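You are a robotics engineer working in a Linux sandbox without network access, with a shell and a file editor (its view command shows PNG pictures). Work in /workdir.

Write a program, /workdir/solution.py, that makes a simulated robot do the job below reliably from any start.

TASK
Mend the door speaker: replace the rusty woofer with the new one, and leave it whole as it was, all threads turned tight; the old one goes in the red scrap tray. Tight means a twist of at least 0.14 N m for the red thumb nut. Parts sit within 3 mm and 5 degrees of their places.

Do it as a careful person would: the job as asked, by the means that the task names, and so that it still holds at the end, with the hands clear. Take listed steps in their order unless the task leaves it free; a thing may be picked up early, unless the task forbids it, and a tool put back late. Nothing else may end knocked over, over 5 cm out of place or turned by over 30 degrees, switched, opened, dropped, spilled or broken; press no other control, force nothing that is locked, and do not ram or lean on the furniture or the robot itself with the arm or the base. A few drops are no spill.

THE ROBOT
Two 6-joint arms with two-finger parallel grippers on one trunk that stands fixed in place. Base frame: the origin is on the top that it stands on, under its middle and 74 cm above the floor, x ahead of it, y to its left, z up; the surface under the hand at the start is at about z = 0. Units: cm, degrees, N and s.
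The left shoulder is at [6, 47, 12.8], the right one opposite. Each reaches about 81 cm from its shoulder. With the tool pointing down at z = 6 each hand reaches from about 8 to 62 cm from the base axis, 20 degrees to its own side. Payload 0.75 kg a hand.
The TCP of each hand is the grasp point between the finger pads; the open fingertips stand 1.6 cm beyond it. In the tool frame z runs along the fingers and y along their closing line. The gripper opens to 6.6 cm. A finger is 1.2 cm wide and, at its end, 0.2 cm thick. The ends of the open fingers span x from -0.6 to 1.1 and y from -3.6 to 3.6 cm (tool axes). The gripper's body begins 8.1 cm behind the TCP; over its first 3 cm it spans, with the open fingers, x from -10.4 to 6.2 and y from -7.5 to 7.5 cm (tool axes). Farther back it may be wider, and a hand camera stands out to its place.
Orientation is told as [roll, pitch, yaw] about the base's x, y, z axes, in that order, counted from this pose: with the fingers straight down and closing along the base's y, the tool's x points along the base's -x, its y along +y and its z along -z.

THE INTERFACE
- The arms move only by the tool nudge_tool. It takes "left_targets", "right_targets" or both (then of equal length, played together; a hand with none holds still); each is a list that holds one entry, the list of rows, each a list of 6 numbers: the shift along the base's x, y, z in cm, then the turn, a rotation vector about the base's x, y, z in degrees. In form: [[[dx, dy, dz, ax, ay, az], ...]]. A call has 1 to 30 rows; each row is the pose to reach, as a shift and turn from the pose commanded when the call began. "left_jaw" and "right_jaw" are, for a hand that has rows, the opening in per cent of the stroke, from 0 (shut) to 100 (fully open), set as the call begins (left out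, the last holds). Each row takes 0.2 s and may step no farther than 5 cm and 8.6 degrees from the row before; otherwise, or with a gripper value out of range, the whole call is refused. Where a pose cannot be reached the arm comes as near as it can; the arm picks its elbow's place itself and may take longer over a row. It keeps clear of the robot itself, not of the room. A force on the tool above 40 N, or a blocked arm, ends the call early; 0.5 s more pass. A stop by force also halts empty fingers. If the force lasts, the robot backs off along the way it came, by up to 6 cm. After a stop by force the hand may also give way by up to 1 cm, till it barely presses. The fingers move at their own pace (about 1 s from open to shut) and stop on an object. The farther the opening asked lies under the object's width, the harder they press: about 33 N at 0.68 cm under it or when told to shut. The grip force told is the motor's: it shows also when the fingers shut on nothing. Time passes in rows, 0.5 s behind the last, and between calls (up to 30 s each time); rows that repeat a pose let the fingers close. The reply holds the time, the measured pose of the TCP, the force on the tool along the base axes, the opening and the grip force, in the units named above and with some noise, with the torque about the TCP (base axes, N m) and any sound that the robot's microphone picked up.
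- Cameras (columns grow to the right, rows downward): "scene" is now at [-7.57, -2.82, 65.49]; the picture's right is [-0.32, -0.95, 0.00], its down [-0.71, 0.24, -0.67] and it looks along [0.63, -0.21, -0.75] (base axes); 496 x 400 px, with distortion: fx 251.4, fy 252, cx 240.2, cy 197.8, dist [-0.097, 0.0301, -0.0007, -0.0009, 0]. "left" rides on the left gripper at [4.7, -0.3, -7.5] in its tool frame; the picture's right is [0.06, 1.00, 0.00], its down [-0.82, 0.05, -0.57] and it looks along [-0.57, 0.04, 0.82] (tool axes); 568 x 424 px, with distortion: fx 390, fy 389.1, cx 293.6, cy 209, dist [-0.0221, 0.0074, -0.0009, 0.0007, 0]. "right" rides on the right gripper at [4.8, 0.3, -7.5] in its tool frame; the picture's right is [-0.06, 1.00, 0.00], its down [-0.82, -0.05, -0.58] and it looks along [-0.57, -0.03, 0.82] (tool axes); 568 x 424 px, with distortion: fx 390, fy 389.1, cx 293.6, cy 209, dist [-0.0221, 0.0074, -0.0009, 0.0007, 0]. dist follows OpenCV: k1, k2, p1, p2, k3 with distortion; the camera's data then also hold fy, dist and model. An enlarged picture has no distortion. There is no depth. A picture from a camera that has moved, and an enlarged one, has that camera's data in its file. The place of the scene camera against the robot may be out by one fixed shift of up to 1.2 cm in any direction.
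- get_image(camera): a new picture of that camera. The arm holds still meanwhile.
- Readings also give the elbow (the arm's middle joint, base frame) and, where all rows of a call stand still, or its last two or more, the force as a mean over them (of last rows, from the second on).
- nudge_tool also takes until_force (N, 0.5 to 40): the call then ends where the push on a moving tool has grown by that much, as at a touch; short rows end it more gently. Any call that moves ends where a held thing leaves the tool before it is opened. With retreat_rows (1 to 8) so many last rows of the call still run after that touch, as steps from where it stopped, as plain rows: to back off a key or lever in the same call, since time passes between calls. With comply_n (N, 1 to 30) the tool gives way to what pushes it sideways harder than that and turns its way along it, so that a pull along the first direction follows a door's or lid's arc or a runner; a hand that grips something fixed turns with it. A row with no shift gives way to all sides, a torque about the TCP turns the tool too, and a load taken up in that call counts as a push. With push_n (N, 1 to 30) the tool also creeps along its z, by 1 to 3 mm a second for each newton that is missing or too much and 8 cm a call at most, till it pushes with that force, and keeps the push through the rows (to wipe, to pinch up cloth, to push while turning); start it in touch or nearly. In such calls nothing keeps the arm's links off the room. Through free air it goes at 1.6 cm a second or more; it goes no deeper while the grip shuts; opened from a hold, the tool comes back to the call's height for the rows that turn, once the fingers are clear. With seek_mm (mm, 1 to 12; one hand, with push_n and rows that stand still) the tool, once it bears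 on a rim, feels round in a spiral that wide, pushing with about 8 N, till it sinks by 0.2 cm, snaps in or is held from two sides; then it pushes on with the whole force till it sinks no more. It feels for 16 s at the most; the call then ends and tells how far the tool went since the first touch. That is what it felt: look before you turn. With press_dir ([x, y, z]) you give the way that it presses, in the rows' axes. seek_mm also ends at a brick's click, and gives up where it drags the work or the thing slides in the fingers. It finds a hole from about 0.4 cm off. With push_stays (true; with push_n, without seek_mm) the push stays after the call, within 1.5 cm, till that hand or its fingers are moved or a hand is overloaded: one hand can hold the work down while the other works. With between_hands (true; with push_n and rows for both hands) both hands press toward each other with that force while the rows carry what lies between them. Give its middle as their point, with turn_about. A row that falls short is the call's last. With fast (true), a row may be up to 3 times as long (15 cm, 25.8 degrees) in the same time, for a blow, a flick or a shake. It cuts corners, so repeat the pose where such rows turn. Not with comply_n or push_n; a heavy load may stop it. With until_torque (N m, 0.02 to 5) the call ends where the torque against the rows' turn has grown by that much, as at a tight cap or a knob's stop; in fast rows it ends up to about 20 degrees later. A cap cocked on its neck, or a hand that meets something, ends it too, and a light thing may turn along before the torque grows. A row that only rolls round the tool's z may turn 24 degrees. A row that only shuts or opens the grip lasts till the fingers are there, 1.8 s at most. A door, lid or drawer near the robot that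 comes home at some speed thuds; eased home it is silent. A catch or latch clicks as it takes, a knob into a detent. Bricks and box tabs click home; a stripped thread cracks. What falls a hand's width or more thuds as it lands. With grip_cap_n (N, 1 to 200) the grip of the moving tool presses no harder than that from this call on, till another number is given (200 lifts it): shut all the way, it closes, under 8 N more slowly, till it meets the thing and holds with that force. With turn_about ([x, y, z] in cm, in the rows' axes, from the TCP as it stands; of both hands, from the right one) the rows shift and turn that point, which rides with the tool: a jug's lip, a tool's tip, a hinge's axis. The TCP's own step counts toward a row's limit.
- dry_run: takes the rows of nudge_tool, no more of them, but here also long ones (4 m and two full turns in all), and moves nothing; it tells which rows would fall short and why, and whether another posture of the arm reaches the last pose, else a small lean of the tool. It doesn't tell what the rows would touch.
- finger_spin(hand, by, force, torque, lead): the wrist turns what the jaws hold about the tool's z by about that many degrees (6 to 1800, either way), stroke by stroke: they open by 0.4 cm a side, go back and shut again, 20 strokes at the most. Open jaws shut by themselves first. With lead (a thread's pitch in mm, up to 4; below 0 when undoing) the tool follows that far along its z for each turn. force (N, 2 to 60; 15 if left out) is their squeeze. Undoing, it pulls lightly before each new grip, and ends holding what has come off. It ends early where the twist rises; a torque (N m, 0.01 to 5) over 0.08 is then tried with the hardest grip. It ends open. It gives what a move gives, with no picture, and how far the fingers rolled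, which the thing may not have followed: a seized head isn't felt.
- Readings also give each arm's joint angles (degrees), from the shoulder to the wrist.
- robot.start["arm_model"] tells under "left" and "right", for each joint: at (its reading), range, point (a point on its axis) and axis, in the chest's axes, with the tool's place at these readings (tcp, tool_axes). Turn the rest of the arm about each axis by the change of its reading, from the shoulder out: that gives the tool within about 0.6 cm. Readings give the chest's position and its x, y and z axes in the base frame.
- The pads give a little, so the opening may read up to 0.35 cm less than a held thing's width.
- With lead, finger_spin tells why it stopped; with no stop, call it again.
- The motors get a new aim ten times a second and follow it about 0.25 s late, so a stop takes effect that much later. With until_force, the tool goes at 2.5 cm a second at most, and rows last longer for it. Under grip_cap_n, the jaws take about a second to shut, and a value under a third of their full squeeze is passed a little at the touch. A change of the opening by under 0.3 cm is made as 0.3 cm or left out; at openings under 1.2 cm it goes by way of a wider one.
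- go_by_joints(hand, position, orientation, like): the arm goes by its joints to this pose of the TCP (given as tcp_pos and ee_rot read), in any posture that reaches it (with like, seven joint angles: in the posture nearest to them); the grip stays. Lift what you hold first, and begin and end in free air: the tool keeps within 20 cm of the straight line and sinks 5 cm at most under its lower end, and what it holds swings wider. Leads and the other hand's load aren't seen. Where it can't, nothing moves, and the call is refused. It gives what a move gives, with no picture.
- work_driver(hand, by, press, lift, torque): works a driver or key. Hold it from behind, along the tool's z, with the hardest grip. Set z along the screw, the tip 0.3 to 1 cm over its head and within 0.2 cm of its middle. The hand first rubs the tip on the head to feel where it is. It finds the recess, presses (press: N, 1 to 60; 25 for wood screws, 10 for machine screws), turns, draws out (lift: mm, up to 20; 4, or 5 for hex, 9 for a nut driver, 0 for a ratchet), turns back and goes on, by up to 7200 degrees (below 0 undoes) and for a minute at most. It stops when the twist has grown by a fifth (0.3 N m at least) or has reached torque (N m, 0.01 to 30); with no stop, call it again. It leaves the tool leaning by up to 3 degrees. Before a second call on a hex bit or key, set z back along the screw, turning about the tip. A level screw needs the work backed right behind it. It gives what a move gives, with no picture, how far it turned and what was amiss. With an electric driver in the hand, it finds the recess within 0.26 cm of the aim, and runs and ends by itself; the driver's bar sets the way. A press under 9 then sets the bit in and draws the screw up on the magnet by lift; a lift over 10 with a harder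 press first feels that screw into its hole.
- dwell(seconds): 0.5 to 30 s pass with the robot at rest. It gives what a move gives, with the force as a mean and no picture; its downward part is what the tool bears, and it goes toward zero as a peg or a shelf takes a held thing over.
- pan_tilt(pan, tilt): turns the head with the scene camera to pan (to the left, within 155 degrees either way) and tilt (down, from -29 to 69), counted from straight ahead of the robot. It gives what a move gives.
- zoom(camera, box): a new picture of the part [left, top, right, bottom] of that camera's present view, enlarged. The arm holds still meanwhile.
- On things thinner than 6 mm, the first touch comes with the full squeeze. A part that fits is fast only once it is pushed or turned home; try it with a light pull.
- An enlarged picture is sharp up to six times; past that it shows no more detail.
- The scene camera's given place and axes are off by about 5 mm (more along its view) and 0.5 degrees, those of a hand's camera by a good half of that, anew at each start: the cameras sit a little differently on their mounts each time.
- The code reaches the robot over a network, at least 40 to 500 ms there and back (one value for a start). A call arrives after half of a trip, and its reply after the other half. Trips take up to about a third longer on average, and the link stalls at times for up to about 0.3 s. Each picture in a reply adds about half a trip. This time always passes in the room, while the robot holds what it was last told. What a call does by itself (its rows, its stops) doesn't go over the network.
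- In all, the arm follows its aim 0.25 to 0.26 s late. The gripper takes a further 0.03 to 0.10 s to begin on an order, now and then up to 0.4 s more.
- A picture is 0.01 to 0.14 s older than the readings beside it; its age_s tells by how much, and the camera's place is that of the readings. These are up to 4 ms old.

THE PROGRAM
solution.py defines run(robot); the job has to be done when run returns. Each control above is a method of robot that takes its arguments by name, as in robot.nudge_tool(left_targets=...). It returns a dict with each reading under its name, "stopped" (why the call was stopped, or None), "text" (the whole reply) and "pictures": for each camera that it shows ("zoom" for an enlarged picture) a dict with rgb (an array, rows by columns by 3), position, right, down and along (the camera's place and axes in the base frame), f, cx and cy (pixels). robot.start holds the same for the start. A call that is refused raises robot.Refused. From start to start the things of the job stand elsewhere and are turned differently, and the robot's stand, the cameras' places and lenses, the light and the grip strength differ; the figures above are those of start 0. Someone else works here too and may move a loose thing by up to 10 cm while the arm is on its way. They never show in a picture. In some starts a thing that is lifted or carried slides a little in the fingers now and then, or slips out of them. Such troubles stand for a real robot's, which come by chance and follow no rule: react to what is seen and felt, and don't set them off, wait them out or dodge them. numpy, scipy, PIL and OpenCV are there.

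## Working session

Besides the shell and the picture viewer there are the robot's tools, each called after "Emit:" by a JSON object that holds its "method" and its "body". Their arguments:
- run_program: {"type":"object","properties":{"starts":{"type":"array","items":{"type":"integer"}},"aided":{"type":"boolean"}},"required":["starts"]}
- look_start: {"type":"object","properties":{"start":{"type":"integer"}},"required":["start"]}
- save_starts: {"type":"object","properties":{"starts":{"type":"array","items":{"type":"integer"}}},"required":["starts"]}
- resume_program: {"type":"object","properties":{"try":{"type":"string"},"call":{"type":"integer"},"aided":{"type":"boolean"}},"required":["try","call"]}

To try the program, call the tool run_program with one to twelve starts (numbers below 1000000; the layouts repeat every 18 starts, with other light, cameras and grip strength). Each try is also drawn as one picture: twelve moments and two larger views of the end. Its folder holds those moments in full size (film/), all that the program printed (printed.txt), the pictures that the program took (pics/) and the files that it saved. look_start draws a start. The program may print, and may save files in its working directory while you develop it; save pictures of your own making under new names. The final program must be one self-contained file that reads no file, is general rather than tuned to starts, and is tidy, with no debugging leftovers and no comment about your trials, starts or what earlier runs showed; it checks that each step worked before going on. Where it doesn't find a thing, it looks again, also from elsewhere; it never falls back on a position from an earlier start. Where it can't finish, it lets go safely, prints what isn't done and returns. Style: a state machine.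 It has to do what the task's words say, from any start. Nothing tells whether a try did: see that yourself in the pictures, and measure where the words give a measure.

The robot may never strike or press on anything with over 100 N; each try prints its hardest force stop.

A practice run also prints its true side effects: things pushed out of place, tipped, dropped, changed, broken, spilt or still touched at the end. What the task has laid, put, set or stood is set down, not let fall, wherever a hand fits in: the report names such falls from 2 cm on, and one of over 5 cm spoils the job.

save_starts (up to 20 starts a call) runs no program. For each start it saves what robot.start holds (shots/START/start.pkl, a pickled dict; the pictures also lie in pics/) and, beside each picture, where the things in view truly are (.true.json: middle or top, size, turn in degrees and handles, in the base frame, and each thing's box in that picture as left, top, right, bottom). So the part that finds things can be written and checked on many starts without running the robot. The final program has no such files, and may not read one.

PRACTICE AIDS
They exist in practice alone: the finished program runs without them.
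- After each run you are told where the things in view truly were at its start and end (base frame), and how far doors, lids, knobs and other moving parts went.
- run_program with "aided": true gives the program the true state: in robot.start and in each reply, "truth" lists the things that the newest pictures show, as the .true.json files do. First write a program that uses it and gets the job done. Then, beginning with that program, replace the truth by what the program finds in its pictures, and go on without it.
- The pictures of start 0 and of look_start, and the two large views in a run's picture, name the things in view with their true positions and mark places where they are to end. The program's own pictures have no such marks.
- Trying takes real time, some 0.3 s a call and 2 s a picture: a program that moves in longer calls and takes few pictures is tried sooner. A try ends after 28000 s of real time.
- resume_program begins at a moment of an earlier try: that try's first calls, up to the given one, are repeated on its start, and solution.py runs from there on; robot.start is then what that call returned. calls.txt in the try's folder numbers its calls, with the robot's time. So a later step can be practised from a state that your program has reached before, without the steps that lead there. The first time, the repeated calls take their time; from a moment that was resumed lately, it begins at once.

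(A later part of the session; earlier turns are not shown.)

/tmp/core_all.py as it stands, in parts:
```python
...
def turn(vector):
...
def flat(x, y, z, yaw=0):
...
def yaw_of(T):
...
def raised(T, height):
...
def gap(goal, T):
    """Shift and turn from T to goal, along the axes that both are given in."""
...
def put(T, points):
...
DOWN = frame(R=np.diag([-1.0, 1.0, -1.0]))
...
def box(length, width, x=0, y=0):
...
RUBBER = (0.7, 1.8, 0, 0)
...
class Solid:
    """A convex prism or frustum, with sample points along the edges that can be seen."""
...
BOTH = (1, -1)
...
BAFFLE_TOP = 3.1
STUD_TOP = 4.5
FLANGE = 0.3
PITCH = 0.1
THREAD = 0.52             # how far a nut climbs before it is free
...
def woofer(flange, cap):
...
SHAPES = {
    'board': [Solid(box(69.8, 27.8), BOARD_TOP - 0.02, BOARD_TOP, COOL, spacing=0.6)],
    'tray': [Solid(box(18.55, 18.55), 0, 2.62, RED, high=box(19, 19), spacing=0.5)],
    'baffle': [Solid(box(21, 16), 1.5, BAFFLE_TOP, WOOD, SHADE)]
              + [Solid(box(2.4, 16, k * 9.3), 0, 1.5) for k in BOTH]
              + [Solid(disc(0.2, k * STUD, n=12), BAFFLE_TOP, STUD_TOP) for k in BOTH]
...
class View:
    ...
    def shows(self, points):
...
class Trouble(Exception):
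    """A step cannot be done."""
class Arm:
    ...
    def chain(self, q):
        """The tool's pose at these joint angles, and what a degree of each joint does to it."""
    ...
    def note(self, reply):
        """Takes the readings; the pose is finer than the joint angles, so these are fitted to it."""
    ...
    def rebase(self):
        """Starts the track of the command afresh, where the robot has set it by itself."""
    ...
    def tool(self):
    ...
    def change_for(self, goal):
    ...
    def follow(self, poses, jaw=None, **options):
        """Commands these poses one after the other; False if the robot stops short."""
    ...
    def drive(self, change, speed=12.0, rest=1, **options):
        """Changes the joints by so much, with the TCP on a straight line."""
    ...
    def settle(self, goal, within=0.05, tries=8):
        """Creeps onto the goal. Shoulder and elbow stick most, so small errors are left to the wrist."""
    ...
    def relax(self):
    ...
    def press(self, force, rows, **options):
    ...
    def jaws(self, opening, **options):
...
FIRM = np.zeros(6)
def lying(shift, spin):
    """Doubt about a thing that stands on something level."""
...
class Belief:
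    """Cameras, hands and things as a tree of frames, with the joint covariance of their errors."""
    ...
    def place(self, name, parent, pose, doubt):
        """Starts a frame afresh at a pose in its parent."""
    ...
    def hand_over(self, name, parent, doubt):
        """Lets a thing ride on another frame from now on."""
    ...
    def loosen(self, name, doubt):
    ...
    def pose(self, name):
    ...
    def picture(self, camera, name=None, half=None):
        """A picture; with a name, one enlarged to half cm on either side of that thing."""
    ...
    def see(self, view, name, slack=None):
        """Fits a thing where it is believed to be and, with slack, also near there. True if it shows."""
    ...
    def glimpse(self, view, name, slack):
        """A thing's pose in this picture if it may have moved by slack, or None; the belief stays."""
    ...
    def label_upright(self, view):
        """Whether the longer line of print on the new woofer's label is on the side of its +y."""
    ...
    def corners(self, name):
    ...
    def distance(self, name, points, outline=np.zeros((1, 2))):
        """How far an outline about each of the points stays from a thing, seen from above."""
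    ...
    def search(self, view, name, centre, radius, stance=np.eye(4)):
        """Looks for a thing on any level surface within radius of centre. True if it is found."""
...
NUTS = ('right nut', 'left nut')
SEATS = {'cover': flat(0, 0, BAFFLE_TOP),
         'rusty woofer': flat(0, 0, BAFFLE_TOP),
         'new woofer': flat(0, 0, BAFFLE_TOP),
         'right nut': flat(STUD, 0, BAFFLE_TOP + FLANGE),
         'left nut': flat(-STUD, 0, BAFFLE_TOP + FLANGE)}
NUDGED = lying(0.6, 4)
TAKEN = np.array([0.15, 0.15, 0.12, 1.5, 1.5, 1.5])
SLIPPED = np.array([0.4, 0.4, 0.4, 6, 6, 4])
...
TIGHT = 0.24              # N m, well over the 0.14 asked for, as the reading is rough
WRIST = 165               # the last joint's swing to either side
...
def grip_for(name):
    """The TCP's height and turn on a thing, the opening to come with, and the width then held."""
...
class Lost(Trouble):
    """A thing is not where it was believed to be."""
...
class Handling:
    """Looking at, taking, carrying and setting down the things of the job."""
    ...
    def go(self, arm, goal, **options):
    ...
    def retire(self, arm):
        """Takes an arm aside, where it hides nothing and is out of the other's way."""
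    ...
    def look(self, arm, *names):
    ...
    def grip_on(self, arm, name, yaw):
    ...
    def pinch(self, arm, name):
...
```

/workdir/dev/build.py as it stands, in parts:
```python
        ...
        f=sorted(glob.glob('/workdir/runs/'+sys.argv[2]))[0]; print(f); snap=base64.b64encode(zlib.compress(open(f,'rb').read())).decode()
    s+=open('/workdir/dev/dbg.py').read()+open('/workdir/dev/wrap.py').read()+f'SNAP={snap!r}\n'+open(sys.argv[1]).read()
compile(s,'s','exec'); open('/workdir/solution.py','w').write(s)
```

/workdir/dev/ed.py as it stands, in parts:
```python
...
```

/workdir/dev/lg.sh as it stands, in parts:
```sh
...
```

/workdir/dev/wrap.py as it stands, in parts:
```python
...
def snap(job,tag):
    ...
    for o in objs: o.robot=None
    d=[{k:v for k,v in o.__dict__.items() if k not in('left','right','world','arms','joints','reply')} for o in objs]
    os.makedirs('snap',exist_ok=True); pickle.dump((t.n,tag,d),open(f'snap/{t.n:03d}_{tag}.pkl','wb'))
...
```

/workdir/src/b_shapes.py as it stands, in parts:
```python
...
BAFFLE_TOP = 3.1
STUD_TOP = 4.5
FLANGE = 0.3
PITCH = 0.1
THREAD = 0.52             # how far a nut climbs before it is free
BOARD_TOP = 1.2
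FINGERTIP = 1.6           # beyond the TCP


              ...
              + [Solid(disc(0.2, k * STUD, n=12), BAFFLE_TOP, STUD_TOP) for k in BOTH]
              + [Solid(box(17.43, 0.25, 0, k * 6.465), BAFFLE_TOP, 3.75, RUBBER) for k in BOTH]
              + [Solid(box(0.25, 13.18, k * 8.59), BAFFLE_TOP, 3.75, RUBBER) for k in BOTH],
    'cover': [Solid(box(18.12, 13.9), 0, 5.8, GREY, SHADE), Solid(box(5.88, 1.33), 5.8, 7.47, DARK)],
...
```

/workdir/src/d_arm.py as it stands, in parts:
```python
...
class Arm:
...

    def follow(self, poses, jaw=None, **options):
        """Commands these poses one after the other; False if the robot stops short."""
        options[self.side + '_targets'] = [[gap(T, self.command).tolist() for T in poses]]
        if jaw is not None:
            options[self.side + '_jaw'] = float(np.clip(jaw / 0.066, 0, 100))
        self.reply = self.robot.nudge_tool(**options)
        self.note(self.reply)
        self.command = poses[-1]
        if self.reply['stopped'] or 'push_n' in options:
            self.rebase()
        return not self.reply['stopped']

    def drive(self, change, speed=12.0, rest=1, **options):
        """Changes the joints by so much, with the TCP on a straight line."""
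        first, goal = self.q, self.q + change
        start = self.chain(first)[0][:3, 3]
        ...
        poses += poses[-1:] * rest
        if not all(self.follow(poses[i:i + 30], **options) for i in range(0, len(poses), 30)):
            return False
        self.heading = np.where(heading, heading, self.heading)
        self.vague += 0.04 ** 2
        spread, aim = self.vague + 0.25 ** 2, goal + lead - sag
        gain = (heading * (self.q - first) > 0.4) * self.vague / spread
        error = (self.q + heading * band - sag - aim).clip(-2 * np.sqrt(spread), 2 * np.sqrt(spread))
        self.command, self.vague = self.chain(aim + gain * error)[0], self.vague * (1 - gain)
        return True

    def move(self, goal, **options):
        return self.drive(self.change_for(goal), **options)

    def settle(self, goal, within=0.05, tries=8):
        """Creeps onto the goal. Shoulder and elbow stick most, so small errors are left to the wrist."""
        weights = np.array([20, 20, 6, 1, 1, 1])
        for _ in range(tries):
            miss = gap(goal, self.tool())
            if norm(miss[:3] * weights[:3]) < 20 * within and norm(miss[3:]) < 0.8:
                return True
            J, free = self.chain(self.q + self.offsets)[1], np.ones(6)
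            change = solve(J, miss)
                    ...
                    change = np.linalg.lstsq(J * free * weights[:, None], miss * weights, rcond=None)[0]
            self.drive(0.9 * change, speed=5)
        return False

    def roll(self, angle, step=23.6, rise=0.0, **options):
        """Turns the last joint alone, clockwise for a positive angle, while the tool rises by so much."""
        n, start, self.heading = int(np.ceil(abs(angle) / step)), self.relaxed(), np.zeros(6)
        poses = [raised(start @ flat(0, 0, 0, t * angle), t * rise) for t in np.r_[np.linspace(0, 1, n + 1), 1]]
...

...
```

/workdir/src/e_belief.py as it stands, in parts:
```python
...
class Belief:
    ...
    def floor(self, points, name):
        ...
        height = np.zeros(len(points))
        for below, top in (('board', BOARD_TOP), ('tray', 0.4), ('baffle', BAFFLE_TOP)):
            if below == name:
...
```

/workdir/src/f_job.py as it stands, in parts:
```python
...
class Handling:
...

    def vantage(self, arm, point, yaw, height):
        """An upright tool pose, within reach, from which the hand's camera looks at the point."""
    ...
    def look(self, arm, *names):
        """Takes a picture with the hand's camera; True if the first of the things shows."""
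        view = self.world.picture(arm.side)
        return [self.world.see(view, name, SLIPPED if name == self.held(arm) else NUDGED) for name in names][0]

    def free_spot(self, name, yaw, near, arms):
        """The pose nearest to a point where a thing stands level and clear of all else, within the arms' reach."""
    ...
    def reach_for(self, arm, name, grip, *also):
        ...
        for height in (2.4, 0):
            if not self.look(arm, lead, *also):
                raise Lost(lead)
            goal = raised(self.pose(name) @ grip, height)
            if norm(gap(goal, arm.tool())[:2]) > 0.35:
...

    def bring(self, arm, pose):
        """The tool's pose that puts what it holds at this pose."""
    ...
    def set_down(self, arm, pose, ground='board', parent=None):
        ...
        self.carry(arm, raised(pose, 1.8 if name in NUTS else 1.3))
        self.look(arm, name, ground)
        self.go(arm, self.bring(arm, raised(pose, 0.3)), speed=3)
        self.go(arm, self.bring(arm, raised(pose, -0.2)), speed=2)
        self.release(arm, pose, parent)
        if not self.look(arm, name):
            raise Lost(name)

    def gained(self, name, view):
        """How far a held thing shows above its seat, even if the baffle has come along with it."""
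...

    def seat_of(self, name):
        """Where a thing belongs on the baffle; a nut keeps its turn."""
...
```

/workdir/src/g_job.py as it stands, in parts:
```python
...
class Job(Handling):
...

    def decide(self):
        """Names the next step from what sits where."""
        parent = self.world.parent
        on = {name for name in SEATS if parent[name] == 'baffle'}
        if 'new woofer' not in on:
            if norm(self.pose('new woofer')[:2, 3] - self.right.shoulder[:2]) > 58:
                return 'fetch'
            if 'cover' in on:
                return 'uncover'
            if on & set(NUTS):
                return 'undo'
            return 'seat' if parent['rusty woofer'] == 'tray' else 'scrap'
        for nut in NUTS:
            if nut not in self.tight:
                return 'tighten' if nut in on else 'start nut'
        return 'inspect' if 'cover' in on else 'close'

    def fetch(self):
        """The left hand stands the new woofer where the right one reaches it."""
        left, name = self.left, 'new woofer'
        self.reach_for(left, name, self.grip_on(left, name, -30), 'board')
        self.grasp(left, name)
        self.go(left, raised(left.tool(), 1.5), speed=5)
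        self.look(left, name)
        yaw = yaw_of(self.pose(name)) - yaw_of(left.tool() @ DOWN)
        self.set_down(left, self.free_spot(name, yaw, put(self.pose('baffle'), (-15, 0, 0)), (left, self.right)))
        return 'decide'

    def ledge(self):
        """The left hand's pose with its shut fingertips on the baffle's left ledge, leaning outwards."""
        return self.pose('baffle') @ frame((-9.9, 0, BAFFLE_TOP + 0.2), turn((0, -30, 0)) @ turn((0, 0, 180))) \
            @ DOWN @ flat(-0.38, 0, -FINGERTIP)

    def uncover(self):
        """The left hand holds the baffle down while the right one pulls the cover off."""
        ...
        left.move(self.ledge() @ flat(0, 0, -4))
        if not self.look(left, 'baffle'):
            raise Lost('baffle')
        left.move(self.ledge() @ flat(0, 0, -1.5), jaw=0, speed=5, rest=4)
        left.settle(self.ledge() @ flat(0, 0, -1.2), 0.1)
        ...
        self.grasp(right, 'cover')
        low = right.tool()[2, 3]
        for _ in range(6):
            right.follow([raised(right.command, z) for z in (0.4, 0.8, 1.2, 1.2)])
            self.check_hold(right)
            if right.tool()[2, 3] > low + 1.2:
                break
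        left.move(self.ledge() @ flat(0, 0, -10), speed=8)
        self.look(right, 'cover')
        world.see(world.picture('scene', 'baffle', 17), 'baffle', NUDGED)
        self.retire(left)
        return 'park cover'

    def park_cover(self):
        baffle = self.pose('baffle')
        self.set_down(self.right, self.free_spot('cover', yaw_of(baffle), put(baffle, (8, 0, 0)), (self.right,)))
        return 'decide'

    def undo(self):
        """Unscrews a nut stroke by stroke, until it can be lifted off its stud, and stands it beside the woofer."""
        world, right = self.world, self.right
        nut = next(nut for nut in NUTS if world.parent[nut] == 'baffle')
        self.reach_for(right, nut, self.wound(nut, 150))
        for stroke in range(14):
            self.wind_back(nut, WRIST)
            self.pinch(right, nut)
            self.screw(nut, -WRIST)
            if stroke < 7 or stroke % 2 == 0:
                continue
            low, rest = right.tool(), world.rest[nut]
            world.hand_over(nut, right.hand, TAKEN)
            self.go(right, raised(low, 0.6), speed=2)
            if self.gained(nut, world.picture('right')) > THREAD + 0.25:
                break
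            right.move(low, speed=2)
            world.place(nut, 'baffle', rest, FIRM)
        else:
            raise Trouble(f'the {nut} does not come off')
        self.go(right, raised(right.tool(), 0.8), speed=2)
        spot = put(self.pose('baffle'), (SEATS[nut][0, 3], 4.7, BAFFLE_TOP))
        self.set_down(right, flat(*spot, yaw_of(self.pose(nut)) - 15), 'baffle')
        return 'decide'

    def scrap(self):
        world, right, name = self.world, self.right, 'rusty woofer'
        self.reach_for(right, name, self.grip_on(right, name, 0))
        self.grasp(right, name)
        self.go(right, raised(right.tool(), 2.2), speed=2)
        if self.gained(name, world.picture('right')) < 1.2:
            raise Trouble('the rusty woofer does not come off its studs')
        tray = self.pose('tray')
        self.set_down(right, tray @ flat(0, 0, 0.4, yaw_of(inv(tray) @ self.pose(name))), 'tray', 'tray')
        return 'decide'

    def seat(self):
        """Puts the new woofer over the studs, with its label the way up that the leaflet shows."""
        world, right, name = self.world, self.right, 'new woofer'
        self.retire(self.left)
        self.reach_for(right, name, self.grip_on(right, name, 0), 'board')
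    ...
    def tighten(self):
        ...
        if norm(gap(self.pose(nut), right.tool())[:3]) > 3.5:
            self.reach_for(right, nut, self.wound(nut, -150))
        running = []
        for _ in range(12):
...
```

```bash
cd /workdir && cp -r src /tmp/src_before && python3 - <<'EOF'
import sys; sys.path.insert(0,'dev')
from ed import sub
sub('b','PITCH = 0.1\n','PITCH = 0.08\n','THREAD = 0.52 ','THREAD = 0.5  ','STUD_TOP = 4.5\n','STUD_TOP = 4.5\nLIP = 0.65                # the rim on the baffle that the cover goes over\n',
 'BAFFLE_TOP, 3.75, RUBBER) for k in BOTH]\n              + [Solid(box(0.25, 13.18, k * 8.59), BAFFLE_TOP, 3.75,','BAFFLE_TOP, BAFFLE_TOP + LIP, RUBBER) for k in BOTH]\n              + [Solid(box(0.25, 13.18, k * 8.59), BAFFLE_TOP, BAFFLE_TOP + LIP,')
sub('d','    def follow(self…    def drive(','''    def follow(self, poses, jaw=None, **options):
        """Commands these poses one after the other; False if a stop that was asked for ends them."""
        options[self.side + '_targets'] = [[gap(T, self.command).tolist() for T in poses]]
        if jaw is not None:
            options[self.side + '_jaw'] = float(np.clip(jaw / 0.066, 0, 100))
        self.reply = self.robot.nudge_tool(**options)
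        self.note(self.reply)
        self.command, stopped = poses[-1], self.reply['stopped']
        if stopped or 'push_n' in options:
            self.rebase()
        if stopped and not any(key.startswith('until') for key in options):
            raise Trouble(stopped)
        return not stopped

''',
'''        if not all(self.follow(poses[i:i + 30], **options) for i in range(0, len(poses), 30)):
            return False
''','''        for i in range(0, len(poses), 30):
            self.follow(poses[i:i + 30], **options)
''',
'gain = (heading * (self.q - first) > 0.4) *','gain = (heading * change > 0.4) *',
'''self.vague * (1 - gain)
        return True

    def move(self, goal, **options):
        return self.drive(self.change_for(goal), **options)
''','''self.vague * (1 - gain)

    def move(self, goal, **options):
        self.drive(self.change_for(goal), **options)

    def sink(self, depth):
        """Lowers the tool by the shoulder alone, so that it does not stray sideways."""
        self.drive(np.eye(6)[1] * -depth / self.chain(self.q)[1][2, 1], speed=1.5)

    def swung(self, goal, height):
        """The pose so high over the goal from which the tool sinks onto it."""
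        q = self.q + self.change_for(goal) + self.offsets
        return self.chain(q + np.eye(6)[1] * height / self.chain(q)[1][2, 1])[0] @ self.play
''',
'''            self.drive(0.9 * change, speed=5)
        return False
''','''            self.drive(0.9 * change, speed=5)
''','''                return True
            J, free''','''                return
            J, free''',
'def roll(self, angle, step=23.6, rise=0.0, **options):','def roll(self, angle, rise=0.0, **options):','abs(angle) / step)','abs(angle) / 23.6)')

sub('f',"""        view = self.world.picture(arm.side)
        return [self.world.see(view, name, SLIPPED if name == self.held(arm) else NUDGED) for name in names][0]
""","""        self.view = self.world.picture(arm.side)
        return [self.world.see(self.view, name, SLIPPED if name == self.held(arm) else NUDGED) for name in names][0]

    def verify(self, arm, *names):
        if not self.look(arm, *names):
            raise Lost(names[0])
""",
"""            if not self.look(arm, lead, *also):
                raise Lost(lead)
""","""            self.verify(arm, lead, *also)
""",
"""    def bring(self""",'''    def take(self, arm, name, yaw, lift, *also):
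        """Picks a thing up, unless the hand has it already, and looks how it sits in the fingers."""
        if self.held(arm) != name:
            self.reach_for(arm, name, self.grip_on(arm, name, yaw), *also)
            self.grasp(arm, name)
            self.go(arm, raised(arm.tool(), lift), speed=3)
        self.verify(arm, name, *also)

    def bring(self''',
"""        self.look(arm, name, ground)
""","""        self.verify(arm, name, ground)
""",
"""        if not self.look(arm, name):
            raise Lost(name)

    def gained(self, name, view):""","""        self.verify(arm, name)

    def gained(self, name, view):""",
'    def onto_stud(…def crest','''    def tap(self, name, tip):
        """Lowers a held thing towards its seat; True if it gets past what stands so high over that."""
        right = self.right
        right.settle(right.swung(self.over(name, tip), 0.35), 0.05, 4)
        right.sink(self.height(name) - tip + 0.45)
        if self.height(name) < tip - 0.05:
            right.sink(self.height(name) - tip + 0.8)
        return self.height(name) < tip - 0.3

    def onto_stud(self, name, tip):
        """Lines a held thing up with the studs, whose tips are so high over its seat, and lowers it past them."""
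        right = self.right
        self.carry(right, raised(self.seat_of(name), tip + 0.8))
        for _ in range(12):
            self.go(right, self.over(name, tip + 0.5), speed=2)
            self.verify(right, name)
            if not self.world.see(self.view, 'baffle', NUDGED):
                raise Lost('baffle')
            if self.tap(name, tip) and self.look(right, name, 'baffle') and self.height(name) < tip - 0.3:
                return
        raise Trouble(f'the {name} does not go over the stud')

    def wound(self, nut, wrist):
        """The right hand's yaw at a nut with the last joint at about this angle."""
        x, y = self.pose(nut)[:2, 3] - self.right.shoulder[:2]
        return np.degrees(np.arctan2(y, x)) - wrist

    def centre(self, nut, within):
        """Brings the open fingers round a nut as they are turned; True if they are about there."""
        right = self.right
        goal = self.pose(nut) @ self.grip_on(right, nut, yaw_of(right.tool() @ DOWN))
        right.settle(goal, within, 6)
        return norm(gap(goal, right.tool())[:3] * (1, 1, 0.4)) < within + 0.1

    def regrip(self, nut, wrist):
        """Takes a nut on its stud anew, with the last joint at this angle."""
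        right = self.right
        right.jaws(grip_for(nut).opening)
        if self.centre(nut, 0.2):
            right.roll(wrist - right.q[5])
            self.world.loosen('baffle', lying(0.05, 0.3))
            self.verify(right, 'baffle')
            if self.centre(nut, 0.1):
                return self.pinch(right, nut)
        raise Trouble(f'the fingers do not get round the {nut}')

    def advance(self, nut, angle):
        height = np.clip(self.height(nut) - angle / 360 * PITCH, 0, THREAD)
        self.world.place(nut, 'baffle', raised(SEATS[nut], height), (0.02, 0.02, 0.1, 0, 0, 0))

    def screw(self, nut, wrist, **options):
        """Turns the gripped nut until the last joint is at this angle; True if the twist stops it sooner."""
        right, before = self.right, self.right.q[5]
        through = right.roll(wrist - before, (before - wrist) / 360 * PITCH, **options)
        self.advance(nut, right.q[5] - before)
        return not through

    def draw_tight(self, nut, friction):
        """Turns the gripped nut on by steps; True once the twist, less the wrist's friction, is high enough."""
        right, twists = self.right, [0, 0]
        right.relax()
        while right.q[5] < WRIST:
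            step = 3 if max(twists[-2:]) > 0.08 else 15
            right.follow([right.command @ flat(0, 0, 0, step)])
            self.advance(nut, step)
            twists.append(right.torque - friction)
            if np.mean(twists[-3:]) > TIGHT:
                return True
        return False


''')
EOF
cat > /tmp/g_new.py <<'EOF'
import sys; sys.path.insert(0,'/workdir/dev')
from ed import sub
sub('g','    def decide(self):…    def ledge(self)','''    def decide(self):
        """Names the next step from what sits where."""
        world, held = self.world, self.held(self.right)
        self.glance()
        on = {name for name in SEATS if world.parent[name] == 'baffle'}
        if 'new woofer' in on:
            for nut in NUTS:
                if nut not in self.tight:
                    return 'tighten' if nut in on else 'start_nut'
            return 'inspect' if 'cover' in on else 'close'
        if held in NUTS:
            return 'park_nut'
        if self.held(self.left) or not held and self.far('new woofer'):
            return 'fetch'
        if 'cover' in on:
            return 'uncover'
        if held == 'cover' or world.distance('baffle', world.corners('cover').mean(0)) < 6:
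            return 'park_cover'
        if on & set(NUTS):
            return 'undo'
        return 'seat' if world.parent['rusty woofer'] == 'tray' else 'scrap'

    def fetch(self):
        """The left hand stands the new woofer where the right one reaches it."""
        left, name = self.left, 'new woofer'
        self.retire(self.right)
        self.take(left, name, -30, 1.5, 'board')
        yaw = yaw_of(self.pose(name)) - yaw_of(left.tool() @ DOWN)
        self.set_down(left, self.free_spot(name, yaw, put(self.pose('baffle'), (-15, 0, 0)), (left, self.right)))
        if self.world.parent['cover'] != 'baffle':
            self.retire(left)
        return 'decide'

''',
"""        if not self.look(left, 'baffle'):
            raise Lost('baffle')
""","""        self.verify(left, 'baffle')
""",
"        left.move(self.ledge() @ flat(0, 0, -10), speed=8)…    def undo(self)",'''        left.move(self.ledge() @ flat(0, 0, -10), speed=8)
        self.look(right, 'cover')
        if self.gained('cover', world.picture('scene', 'baffle', 17)) < LIP:
            self.put_back('cover', low)
        self.retire(left)
        return 'park_cover'

    def park_cover(self):
        self.take(self.right, 'cover', yaw_of(self.pose('baffle')), 1.5)
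        baffle = self.pose('baffle')
        self.set_down(self.right, self.free_spot('cover', yaw_of(baffle), put(baffle, (8, 0, 0)), (self.right,)))
        return 'decide'

''',
"low = right.tool()[2, 3]\n","low = right.tool()\n","> low + 1.2:","> low[2, 3] + 1.2:",
"    def undo(self):…        return 'tighten'\n",'''    def undo(self):
        """Unscrews a nut stroke by stroke, until it can be lifted off its stud."""
        world, right = self.world, self.right
        nut = next(nut for nut in NUTS if world.parent[nut] == 'baffle')
        self.reach_for(right, nut, self.grip_on(right, nut, self.wound(nut, 150)))
        for stroke in range(14):
            self.regrip(nut, WRIST)
            self.screw(nut, -WRIST)
            if stroke < 7 or stroke % 2 == 0:
                continue
            low, rest = right.tool(), world.rest[nut]
            world.hand_over(nut, right.hand, TAKEN)
            self.go(right, raised(low, 0.6), speed=2)
            if self.gained(nut, world.picture('right')) > THREAD + 0.25:
                self.go(right, raised(right.tool(), 0.8), speed=2)
                return 'park_nut'
            right.move(low, speed=2)
            world.place(nut, 'baffle', rest, FIRM)
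        raise Trouble(f'the {nut} does not come off')

    def park_nut(self):
        """Stands the nut on the baffle, beside the woofer."""
        nut = self.held(self.right)
        spot = put(self.pose('baffle'), (SEATS[nut][0, 3], 4.7, BAFFLE_TOP))
        self.set_down(self.right, flat(*spot, yaw_of(self.pose(nut)) - 15), 'baffle')
        return 'decide'

    def scrap(self):
        right, name = self.right, 'rusty woofer'
        seated = self.world.parent[name] == 'baffle'
        self.take(right, name, 0, 2.2)
        if seated and self.gained(name, self.view) < 1.2:
            self.put_back(name, raised(right.tool(), -2.2))
        middle = flat(0, 0, TRAY_FLOOR, yaw_of(inv(self.pose('tray')) @ self.pose(name)))
        self.carry(right, raised(self.pose('tray') @ middle, 3.6))
        self.verify(right, 'tray', name)
        self.set_down(right, self.pose('tray') @ middle, 'tray', 'tray')
        return 'decide'

    def seat(self):
        """Puts the new woofer over the studs, with its label the way up that the leaflet shows."""
        world, right, name = self.world, self.right, 'new woofer'
        self.take(right, name, 0, 1.2, 'board')
        if not world.label_upright(self.view):
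            world.place(name, right.hand, world.rest[name] @ flat(0, 0, 0, 180), TAKEN)
        self.onto_stud(name, STUD_TOP - BAFFLE_TOP)
        self.go(right, self.over(name, -0.15), speed=1.5)
        self.verify(right, name, 'baffle')
        if self.height(name) > 0.25:
            raise Trouble('the new woofer does not go down on the baffle')
        self.release(right, self.seat_of(name), 'baffle')
        self.verify(right, 'baffle')
        return 'decide'

    def start_nut(self):
        """Sets a nut on its stud and gives it the first turn."""
        nut = next(nut for nut in NUTS if nut not in self.tight)
        self.take(self.right, nut, self.wound(nut, -150), 2.0, 'baffle')
        self.onto_stud(nut, STUD_TOP - BAFFLE_TOP - FLANGE)
        self.world.place(nut, 'baffle', raised(SEATS[nut], THREAD), FIRM)
        self.screw(nut, WRIST, until_torque=0.2)
''',
"            self.reach_for(right, nut, self.wound(nut, -150))\n        running…            raise Trouble(f'the {nut} does not get tight')",'''            self.reach_for(right, nut, self.grip_on(right, nut, self.wound(nut, -150)))
        running, bearing = [], False
        for _ in range(12):
            self.regrip(nut, -WRIST)
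            if not bearing and self.height(nut) > 0.11:
                bearing = self.screw(nut, WRIST, until_torque=0.2)
                running.append(right.torque)
            elif self.draw_tight(nut, np.clip(np.median(running + [0.07]), 0.02, 0.12)):
                break
        else:
''')
sub('f','    def seat_of(self','''    def put_back(self, name, low):
        """Lowers a thing that has not come off the baffle, and lets go of it."""
        self.right.move(low, speed=2)
        self.release(self.right, self.seat_of(name), 'baffle')
        raise Trouble(f'the {name} does not come off')

    def seat_of(self''',
'    def vantage(self','''    def far(self, name):
        return norm(self.pose(name)[:2, 3] - self.right.shoulder[:2]) > 58

    def vantage(self''',
'    def free_spot(self','''    def glance(self):
        """Keeps track of the big loose things, which someone else may move."""
        world, view = self.world, self.world.picture('scene')
        for name in set(SHAPES) - {'board', *NUTS}:
            if world.parent[name] is None and world.glimpse(view, name, NUDGED) is None:
                world.search(world.picture('scene', name, 26), name, self.pose(name)[:3, 3], 11)

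    def free_spot(self''')
sub('b','BOARD_TOP = 1.2\n','BOARD_TOP = 1.2\nTRAY_FLOOR = 0.4\n')
sub('e',"('tray', 0.4)","('tray', TRAY_FLOOR)")
EOF
python3 /tmp/g_new.py && python3 dev/build.py && sed -n '/def tighten/,$p' src/g_job.py
```

```text
    def tighten(self):
        """Runs a nut down stroke by stroke until it bears, and draws it tight."""
        right, nut = self.right, next(nut for nut in NUTS if nut not in self.tight)
        if norm(gap(self.pose(nut), right.tool())[:3]) > 3.5:
            self.reach_for(right, nut, self.grip_on(right, nut, self.wound(nut, -150)))
        running, bearing = [], False
        for _ in range(12):
            self.regrip(nut, -WRIST)
            if not bearing and self.height(nut) > 0.11:
                bearing = self.screw(nut, WRIST, until_torque=0.2)
                running.append(right.torque)
            elif self.draw_tight(nut, np.clip(np.median(running + [0.07]), 0.02, 0.12)):
                break
        else:
            raise Trouble(f'the {nut} does not get tight')
        right.relax()
        right.jaws(grip_for(nut).opening)
        self.go(right, raised(right.tool(), 3), speed=6)
        self.tight.add(nut)
        return 'decide'
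```

```bash
cd /workdir && cat > dev/xc.py <<'EOF'
_g=Handling.gained
def gained(s,*a):
    g=_g(s,*a); P('GAINED',round(g,2)); return g
Handling.gained=gained
def rel(job,name,tag=''):
    p=job.pose(name)[:2,3]; tr=job.robot.truth or []
    t=sorted([a for a in tr if 'centre' in a and (a['name'].endswith(name) or 'nut' in name and 'nut' in a['name'])],key=lambda a:norm(a['centre'][:2]-p))[:1]+[a for a in tr if a['name']=='speaker baffle']
    P('REL',tag,name,gap(inv(job.seat_of(name))@job.pose(name),np.eye(4)),[(a['centre'],a['yaw'],a.get('tilt')) for a in t])
_o=Handling.tap
def tap_(s,name,tip):
    ok=_o(s,name,tip); rel(s,name,f'tap {ok}'); return ok
Handling.tap=tap_
_d=Handling.draw_tight
def dt(s,nut,f):
    rel(s,nut,f'bear {f:.2f}'); ok=_d(s,nut,f); rel(s,nut,f'tight {ok}'); return ok
Handling.draw_tight=dt
_l=Belief.label_upright
def lu(s,v):
    ok=_l(s,v); P('LABEL',ok); return ok
Belief.label_upright=lu
EOF
cat > /tmp/e.py <<'EOF'
def experiment(job,state):
    r=job.right; w=job.world; name='cover'; job.tight=set()
    def view():
        v=w.picture('scene','baffle',15); w.see(v,name,SLIPPED); w.see(v,'baffle',NUDGED)
    job.go(r,job.over(name,1.3),speed=3); job.look(r,name); view()
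    for off in [(0,0,0)]*2+[(0.15,0,0),(-0.15,0,0),(0,0.15,0),(0,-0.15,0),(0.3,0,0),(-0.3,0,0),(0,0.3,0),(0,-0.3,0),(0,0,2),(0,0,0)]:
        goal=job.bring(r,job.seat_of(name)@flat(off[0],off[1],LIP,off[2]))
        r.settle(r.swung(goal,0.4),0.05,5); rel(job,name,f'above {off}')
        r.sink(job.height(name)-0.2); rel(job,name,f'sunk {r.force}'); view(); rel(job,name,'seen')
        if off!=(0,0,0) or job.robot.n<110: job.go(r,job.over(name,1.2),speed=2)
    snap(job,'in')
    for f in (10,20,30):
        r.press(f,10); view(); rel(job,name,f'pressed {f} {r.force}')
EOF
cat dev/xc.py /tmp/e.py > dev/x10.py; python3 dev/build.py dev/x10.py '023_start7/snap/074*'
```

```text
/workdir/runs/023_start7/snap/074_park cover.pkl
```

Emit:
{"method": "resume_program", "body": {"try": "023_start7", "call": 74, "aided": true}}

```text
start 7: the program crashed; ended at 255 s after 91 calls; force stops 0; side effects: sp cover is still touched; picture: runs/026_start7/film.png
truly, at the start (base frame, cm): new woofer middle [36.5, 17.8, 3.6], turned 114.0 degrees; grey splash cover middle [33.8, -9.8, 8.1], turned -90.0 degrees; scrap top [37.8, -34.1, 1.6], turned -90.0 degrees; speaker baffle middle [33.8, -9.8, 3.5], turned -90.0 degrees; green work board middle [35.8, -9.8, 0.6], turned -90.0 degrees; red scrap tray middle [37.8, -34.1, 2.6], turned -90.0 degrees; speaker leaflet middle [61.9, -7.2, 13.3], turned -91.0 degrees; green work shorts middle [33.2, 38.1, 3.4], its own corners (two of the hem, then the upper outer ends) [[32.2, 33.5, 0.1], [45.1, 34.4, 0.1], [45.0, 44.9, 0.5], [30.2, 47.4, 0.2]], the middle of its top edge [40.8, 40.1, 0.1], 18% lying open
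truly, at the end (base frame, cm): new woofer middle [14.7, 2.7, 2.4], turned 90.0 degrees; grey splash cover middle [33.8, -9.8, 8.2], turned -90.0 degrees; scrap top [37.8, -34.1, 1.6], turned -90.0 degrees; speaker baffle middle [33.8, -9.9, 3.5], turned -90.0 degrees; green work board middle [35.8, -9.8, 0.6], turned -90.0 degrees; green work shorts middle [33.2, 38.1, 3.4], its own corners (two of the hem, then the upper outer ends) [[32.2, 33.5, 0.1], [45.1, 34.4, 0.1], [45.0, 44.9, 0.5], [30.2, 47.4, 0.2]], the middle of its top edge [40.8, 40.1, 0.1], 18% lying open; red scrap tray middle [37.8, -34.1, 2.6], turned -90.0 degrees; speaker leaflet middle [61.9, -7.2, 13.3], turned -91.0 degrees
Traceback (most recent call last):
  File "solution.py", line 1358, in run
    experiment(job,state)
    ~~~~~~~~~~^^^^^^^^^^^
  File "solution.py", line 1401, in experiment
    snap(job,'in')
    ~~~~^^^^^^^^^^
  File "solution.py", line 1342, in snap
    os.makedirs('snap',exist_ok=True); pickle.dump((t.n,tag,d),open(f'snap/{t.n:03d}_{tag}.pkl','wb'))
                                       ~~~~~~~~~~~^^^^^^^^^^^^^^^^^^^^^^^^^^^^^^^^^^^^^^^^^^^^^^^^^^^^
_pickle.PicklingError: Can't pickle <class '<run_path>.View'>: import of module '<run_path>' failed

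Traceback (most recent call last):
  File "solution.py", line 1361, in run
    if job: flush(job.world); snap(job,'end')
                              ~~~~^^^^^^^^^^^
  File "solution.py", line 1339, in snap
    t=job.robot; objs=[job,job.left,job.right,job.world]; p=job.__dict__.pop('pose')
                                                            ~~~~~~~~~~~~~~~~^^^^^^^^
KeyError: 'pose'
```

```bash
cd /workdir && sed -i "s/'arms','joints','reply')/'arms','joints','reply','view')/" dev/wrap.py && W=200 dev/lg.sh '026*' | sed "s/np.float64//g"; grep "see" runs/026*/out.txt | sed 's/ d\[[^]]*\]//g; s/  */ /g' | head -12; dev/ov.py '026*' 2 800 80-92
```

```text
## 026_start7
REL above (0, 0, 0) cover [-0.06 0.05 0.99 0.34 0.45 0.05] [([33.8, -9.7, 9.0], -90.0, 1), ([33.8, -9.9, 3.5], -90.0, 0)]
REL sunk [-3.3 -5.6 1.4] cover [ 0.11 -0.02 0.16 -0.04 -0.36 -0.23] [([33.7, -9.8, 8.2], -90.0, 0), ([33.8, -9.9, 3.5], -90.0, 0)]
REL seen cover [ 0.11 -0.04 0.17 -0.05 -0.46 -0.19] [([33.7, -9.8, 8.2], -90.0, 0), ([33.8, -9.9, 3.5], -90.0, 0)]
REL above (0, 0, 0) cover [-0.2 0.1 1.17 0.51 1.05 -0.09] [([33.8, -9.6, 9.2], -90.0, 1), ([33.8, -9.9, 3.5], -90.0, 0)]
REL sunk [ 0.1 -1.2 2.5] cover [ 0.08 -0.03 0.17 -0.06 -0.16 0.02] [([33.7, -9.8, 8.2], -90.0, 1), ([33.8, -9.9, 3.5], -90.0, 0)]
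REL seen cover [ 0.07 -0.04 0.18 -0.1 -0.19 0.11] [([33.7, -9.8, 8.2], -90.0, 1), ([33.8, -9.9, 3.5], -90.0, 0)]
REL above (0.15, 0, 0) cover [ 0.14 -0. 1. 0.09 0.11 0.09] [([33.8, -9.9, 9.0], -90.0, 0), ([33.8, -9.9, 3.5], -90.0, 0)]
REL sunk [-0.3 -0.5 2.7] cover [ 0.16 -0.04 0.17 -0.4 -0.3 0.01] [([33.7, -9.9, 8.2], -90.0, 0), ([33.8, -9.9, 3.5], -90.0, 0)]
REL seen cover [ 0.15 -0.05 0.17 -0.4 -0.28 0.02] [([33.7, -9.9, 8.2], -90.0, 0), ([33.8, -9.9, 3.5], -90.0, 0)]
REL above (-0.15, 0, 0) cover [-0.19 0.07 1.08 0.2 0.23 0.09] [([33.8, -9.6, 9.1], -90.0, 0), ([33.8, -9.9, 3.5], -90.0, 0)]
REL sunk [-2. -4.7 2.4] cover [ 0.1 -0.06 0.23 -0.38 -0.87 -0.11] [([33.7, -9.8, 8.3], -90.0, 1), ([33.8, -9.9, 3.5], -90.0, 0)]
REL seen cover [ 0.09 -0.07 0.24 -0.38 -0.91 -0.13] [([33.7, -9.8, 8.3], -90.0, 1), ([33.8, -9.9, 3.5], -90.0, 0)]
REL above (0, 0.15, 0) cover [0. 0.16 1.08 0.18 0.19 0.07] [([33.9, -9.8, 9.1], -90.0, 0), ([33.8, -9.9, 3.5], -90.0, 0)]
REL sunk [-1.2 -1.4 2.6] cover [ 0.13 -0.08 0.24 -0.5 -0.62 0.08] [([33.8, -9.9, 8.3], -90.0, 1), ([33.8, -9.9, 3.5], -90.0, 0)]
REL seen cover [ 0.13 -0.09 0.25 -0.53 -0.66 0.07] [([33.8, -9.9, 8.2], -90.0, 1), ([33.8, -9.9, 3.5], -90.0, 0)]
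REL above (0, -0.15, 0) cover [-0.13 -0.02 1.1 0.14 0.66 0.07] [([33.7, -9.7, 9.1], -90.0, 1), ([33.8, -9.9, 3.5], -90.0, 0)]
REL sunk [-2.5 -3.5 3.3] cover [ 0.01 -0.01 0.21 -0.23 -0.25 -0.12] [([33.8, -9.8, 8.3], -90.0, 1), ([33.8, -9.9, 3.5], -90.0, 0)]
REL seen cover [ 0.02 -0.02 0.21 -0.27 -0.31 -0.07] [([33.8, -9.8, 8.2], -90.0, 1), ([33.8, -9.9, 3.5], -90.0, 0)]
REL above (0.3, 0, 0) cover [ 0.18 0.06 1.11 0.4 0.8 -0.07] [([33.8, -10.0, 9.1], -90.0, 1), ([33.8, -9.9, 3.5], -90.0, 0)]
REL sunk [-3.7 -5.9 -1.1] cover [ 0.09 -0.06 0.19 -0.08 0.09 -0.15] [([33.7, -9.9, 8.2], -90.0, 0), ([33.8, -9.9, 3.5], -90.0, 0)]
REL seen cover [ 0.1 -0.06 0.19 -0.1 0.07 -0.1 ] [([33.7, -9.9, 8.2], -90.0, 0), ([33.8, -9.9, 3.5], -90.0, 0)]
REL above (-0.3, 0, 0) cover [-0.4 0.12 1.13 0.6 0.68 0.06] [([33.8, -9.5, 9.2], -90.0, 1), ([33.8, -9.9, 3.5], -90.0, 0)]
REL sunk [1.3 1.5 6.7] cover [-0.4 -0.04 0.43 0.11 0.17 -0.02] [([33.7, -9.5, 8.5], -90.0, 2), ([33.8, -9.9, 3.5], -90.0, 0)]
REL seen cover [-0.19 -0.12 0.55 -0.01 -2.18 -0.18] [([33.7, -9.5, 8.5], -90.0, 2), ([33.8, -9.9, 3.5], -90.0, 0)]
REL above (0, 0.3, 0) cover [-0.18 0.39 1.06 0.67 1.03 -0.04] [([34.2, -9.7, 9.0], -90.0, 1), ([33.8, -9.9, 3.5], -90.0, 0)]
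REL sunk [-5.3 -8. 3.5] cover [-0.17 0.3 0.78 0.48 0.63 -0.13] [([34.1, -9.7, 8.8], -90.0, 0), ([33.8, -9.9, 3.5], -90.0, 0)]
REL seen cover [-0.13 0.3 0.79 0.32 0.37 -0.1 ] [([34.1, -9.7, 8.8], -90.0, 0), ([33.8, -9.9, 3.5], -90.0, 0)]
REL above (0, -0.3, 0) cover [-0.03 -0.26 1.1 0.32 0.47 0.2 ] [([33.5, -9.8, 9.0], -90.0, 0), ([33.8, -9.9, 3.5], -90.0, 0)]
REL sunk [-7.2 -8.1 6.1] cover [ 0.09 -0.4 0.69 0.04 -0.03 0.12] [([33.4, -9.9, 8.7], -90.0, 1), ([33.8, -9.9, 3.5], -90.0, 0)]
REL seen cover [ 0.08 -0.38 0.71 0.23 -0.04 0.1 ] [([33.5, -9.9, 8.7], -90.0, 1), ([33.8, -9.9, 3.5], -90.0, 0)]
REL above (0, 0, 2) cover [-0.01 0.06 1.19 0.47 0.05 2.36] [([33.9, -9.8, 9.1], -88.0, 1), ([33.8, -9.9, 3.5], -90.0, 0)]
REL sunk [-1.5 -1.4 11.2] cover [ 0.01 -0.01 0.83 0.18 -0.26 2.18] [([33.8, -9.8, 8.8], -88.0, 0), ([33.8, -9.9, 3.5], -90.0, 0)]
REL seen cover [-0.01 -0.01 0.82 0.12 -0.15 2.08] [([33.8, -9.8, 8.8], -88.0, 0), ([33.8, -9.9, 3.5], -90.0, 0)]
REL above (0, 0, 0) cover [-0.06 0.07 1.01 0.24 0.57 -0.01] [([33.9, -9.8, 8.9], -90.0, 1), ([33.8, -9.9, 3.5], -90.0, 0)]
REL sunk [-4.3 -6.4 1.3] cover [ 0.03 -0.04 0.28 -0.23 -0.24 -0.08] [([33.8, -9.8, 8.2], -90.0, 0), ([33.8, -9.9, 3.5], -90.0, 0)]
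REL seen cover [ 0.02 -0.05 0.28 -0.3 -0.24 -0.18] [([33.8, -9.8, 8.2], -90.0, 0), ([33.8, -9.9, 3.5], -90.0, 0)]
Traceback (most recent call last):
_pickle.PicklingError: Can't pickle <class '<run_path>.View'>: import of module '<run_path>' failed
 see 76 right cover: ok 43/48 43/48 -> right hand [-0.91 -0.02 7.52 -0.06 0.77 0.46]
 see 78 scene cover: ok 259/263 -> right hand [-0.91 -0.01 7.52 -0.13 0.76 0.3 ]
 see 78 scene baffle: ok 242/295 247/299 -> [ 33.73 -10.17 1.2 -0.01 -0.03 -90.1 ]
 see 82 scene cover: ok 242/260 -> right hand [-0.91 -0.02 7.52 -0.12 0.7 0.27]
 see 82 scene baffle: ok 200/224 207/224 -> [ 33.72 -10.19 1.2 -0.02 -0.03 -90.12]
REL seen cover [ 0.11 -0.04 0.17 -0.05 -0.46 -0.19] [([33.7, -9.8, 8.2], -90.0, 0), ([33.8, -9.9, 3.5], -90.0, 0)]
 see 91 scene cover: ok 240/258 -> right hand [-0.91 -0.02 7.52 -0.1 0.68 0.21]
 see 91 scene baffle: ok 201/224 207/224 -> [ 33.72 -10.19 1.2 -0.02 -0.04 -90.14]
REL seen cover [ 0.07 -0.04 0.18 -0.1 -0.19 0.11] [([33.7, -9.8, 8.2], -90.0, 1), ([33.8, -9.9, 3.5], -90.0, 0)]
 see 97 scene cover: ok 252/261 -> right hand [-0.91 -0.02 7.52 -0.1 0.69 0.2 ]
 see 97 scene baffle: ok 202/223 -> [ 33.72 -10.2 1.2 -0.02 -0.04 -90.15]
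REL seen cover [ 0.15 -0.05 0.17 -0.4 -0.28 0.02] [([33.7, -9.9, 8.2], -90.0, 0), ([33.8, -9.9, 3.5], -90.0, 0)]
2
```

View /tmp/m.png

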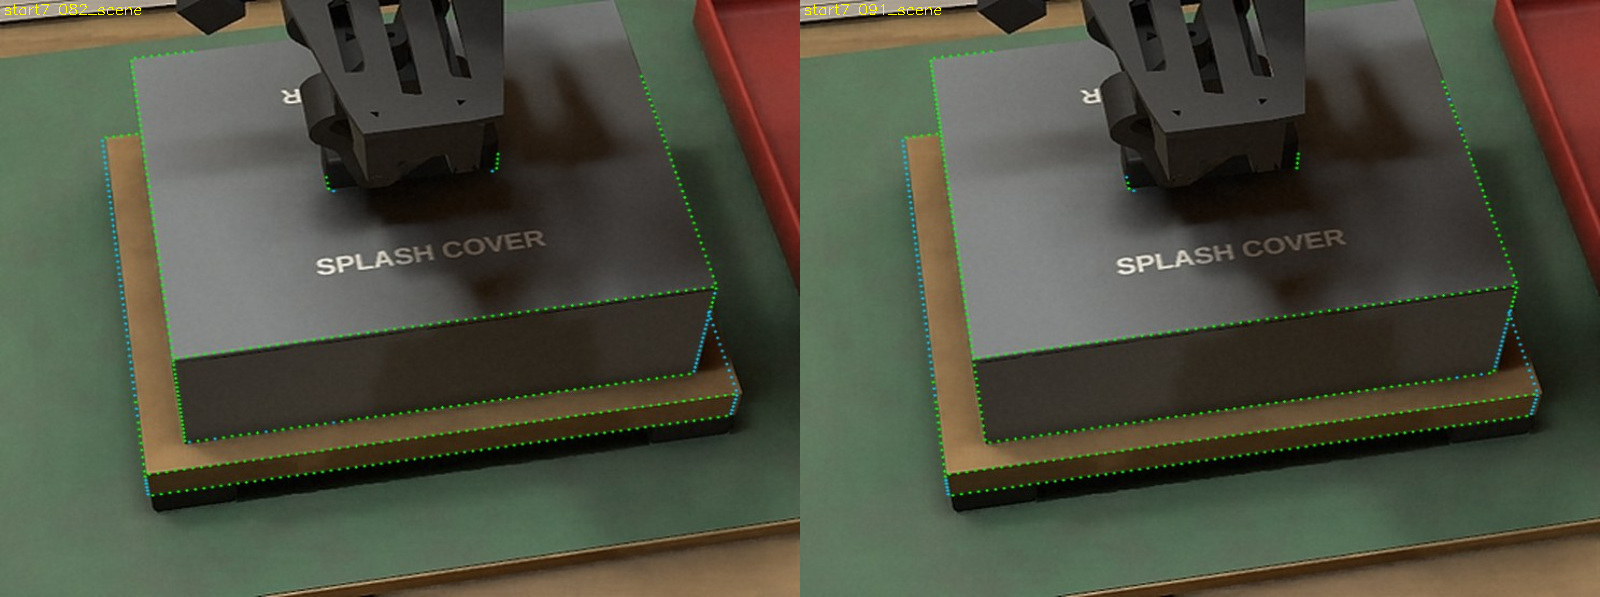

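```bash
cd /workdir && cat > /tmp/e.py <<'EOF'
def experiment(job,state):
    r=job.right; w=job.world; name='cover'; job.tight=set()
    def view():
        v=w.picture('scene','baffle',15); w.loosen('baffle',lying(0.1,0.3)); w.see(v,name,SLIPPED); w.see(v,'baffle',NUDGED)
    for forces in ((3,6,10,15,20,30),(30,),(20,)):
        job.go(r,job.over(name,1.3),speed=3); job.look(r,name); view()
        for _ in range(4):
            r.settle(r.swung(job.over(name,LIP),0.4),0.05,5); r.sink(job.height(name)-0.1); rel(job,name,f'sunk {r.force}')
            if job.height(name)<0.35: break
            job.go(r,job.over(name,1.2),speed=2)
        for f in forces:
            r.press(f,10); rel(job,name,f'pressed {f} {r.force}')
        view(); rel(job,name,'seen'); job.release(r,job.seat_of(name),'baffle'); rel(job,name,'released'); job.retire(r); view(); rel(job,name,'alone')
        job.uncover()
EOF
cat dev/xc.py /tmp/e.py > dev/x10.py; python3 dev/build.py dev/x10.py '023_start7/snap/074*'
```

```text
/workdir/runs/023_start7/snap/074_park cover.pkl
```

Emit:
{"method": "resume_program", "body": {"try": "023_start7", "call": 74, "aided": true}}

```text
start 7: the program ran to its end; ended at 422 s after 158 calls; force stops 0; side effects: sp cover is still touched; picture: runs/027_start7/film.png
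truly, at the start (base frame, cm): new woofer middle [36.5, 17.8, 3.6], turned 114.0 degrees; grey splash cover middle [33.8, -9.8, 8.1], turned -90.0 degrees; scrap top [37.8, -34.1, 1.6], turned -90.0 degrees; speaker baffle middle [33.8, -9.8, 3.5], turned -90.0 degrees; green work board middle [35.8, -9.8, 0.6], turned -90.0 degrees; red scrap tray middle [37.8, -34.1, 2.6], turned -90.0 degrees; speaker leaflet middle [61.9, -7.2, 13.3], turned -91.0 degrees; green work shorts middle [33.2, 38.1, 3.4], its own corners (two of the hem, then the upper outer ends) [[32.2, 33.5, 0.1], [45.1, 34.4, 0.1], [45.0, 44.9, 0.5], [30.2, 47.4, 0.2]], the middle of its top edge [40.8, 40.1, 0.1], 18% lying open
truly, at the end (base frame, cm): new woofer middle [14.7, 2.7, 2.4], turned 90.0 degrees; grey splash cover middle [34.0, -10.4, 10.4], turned -91.0 degrees; rusty woofer middle [33.8, -10.5, 6.7], turned -91.0 degrees; scrap top [37.8, -34.1, 1.6], turned -90.0 degrees; speaker baffle middle [33.8, -10.5, 3.5], turned -91.0 degrees; green work board middle [35.8, -9.8, 0.6], turned -90.0 degrees; green work shorts middle [33.2, 38.1, 3.4], its own corners (two of the hem, then the upper outer ends) [[32.2, 33.5, 0.1], [45.1, 34.4, 0.1], [45.0, 44.9, 0.5], [30.2, 47.4, 0.2]], the middle of its top edge [40.8, 40.1, 0.1], 18% lying open; speaker leaflet middle [61.9, -7.2, 13.3], turned -91.0 degrees; red scrap tray middle [37.8, -34.1, 2.6], turned -90.0 degrees
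```

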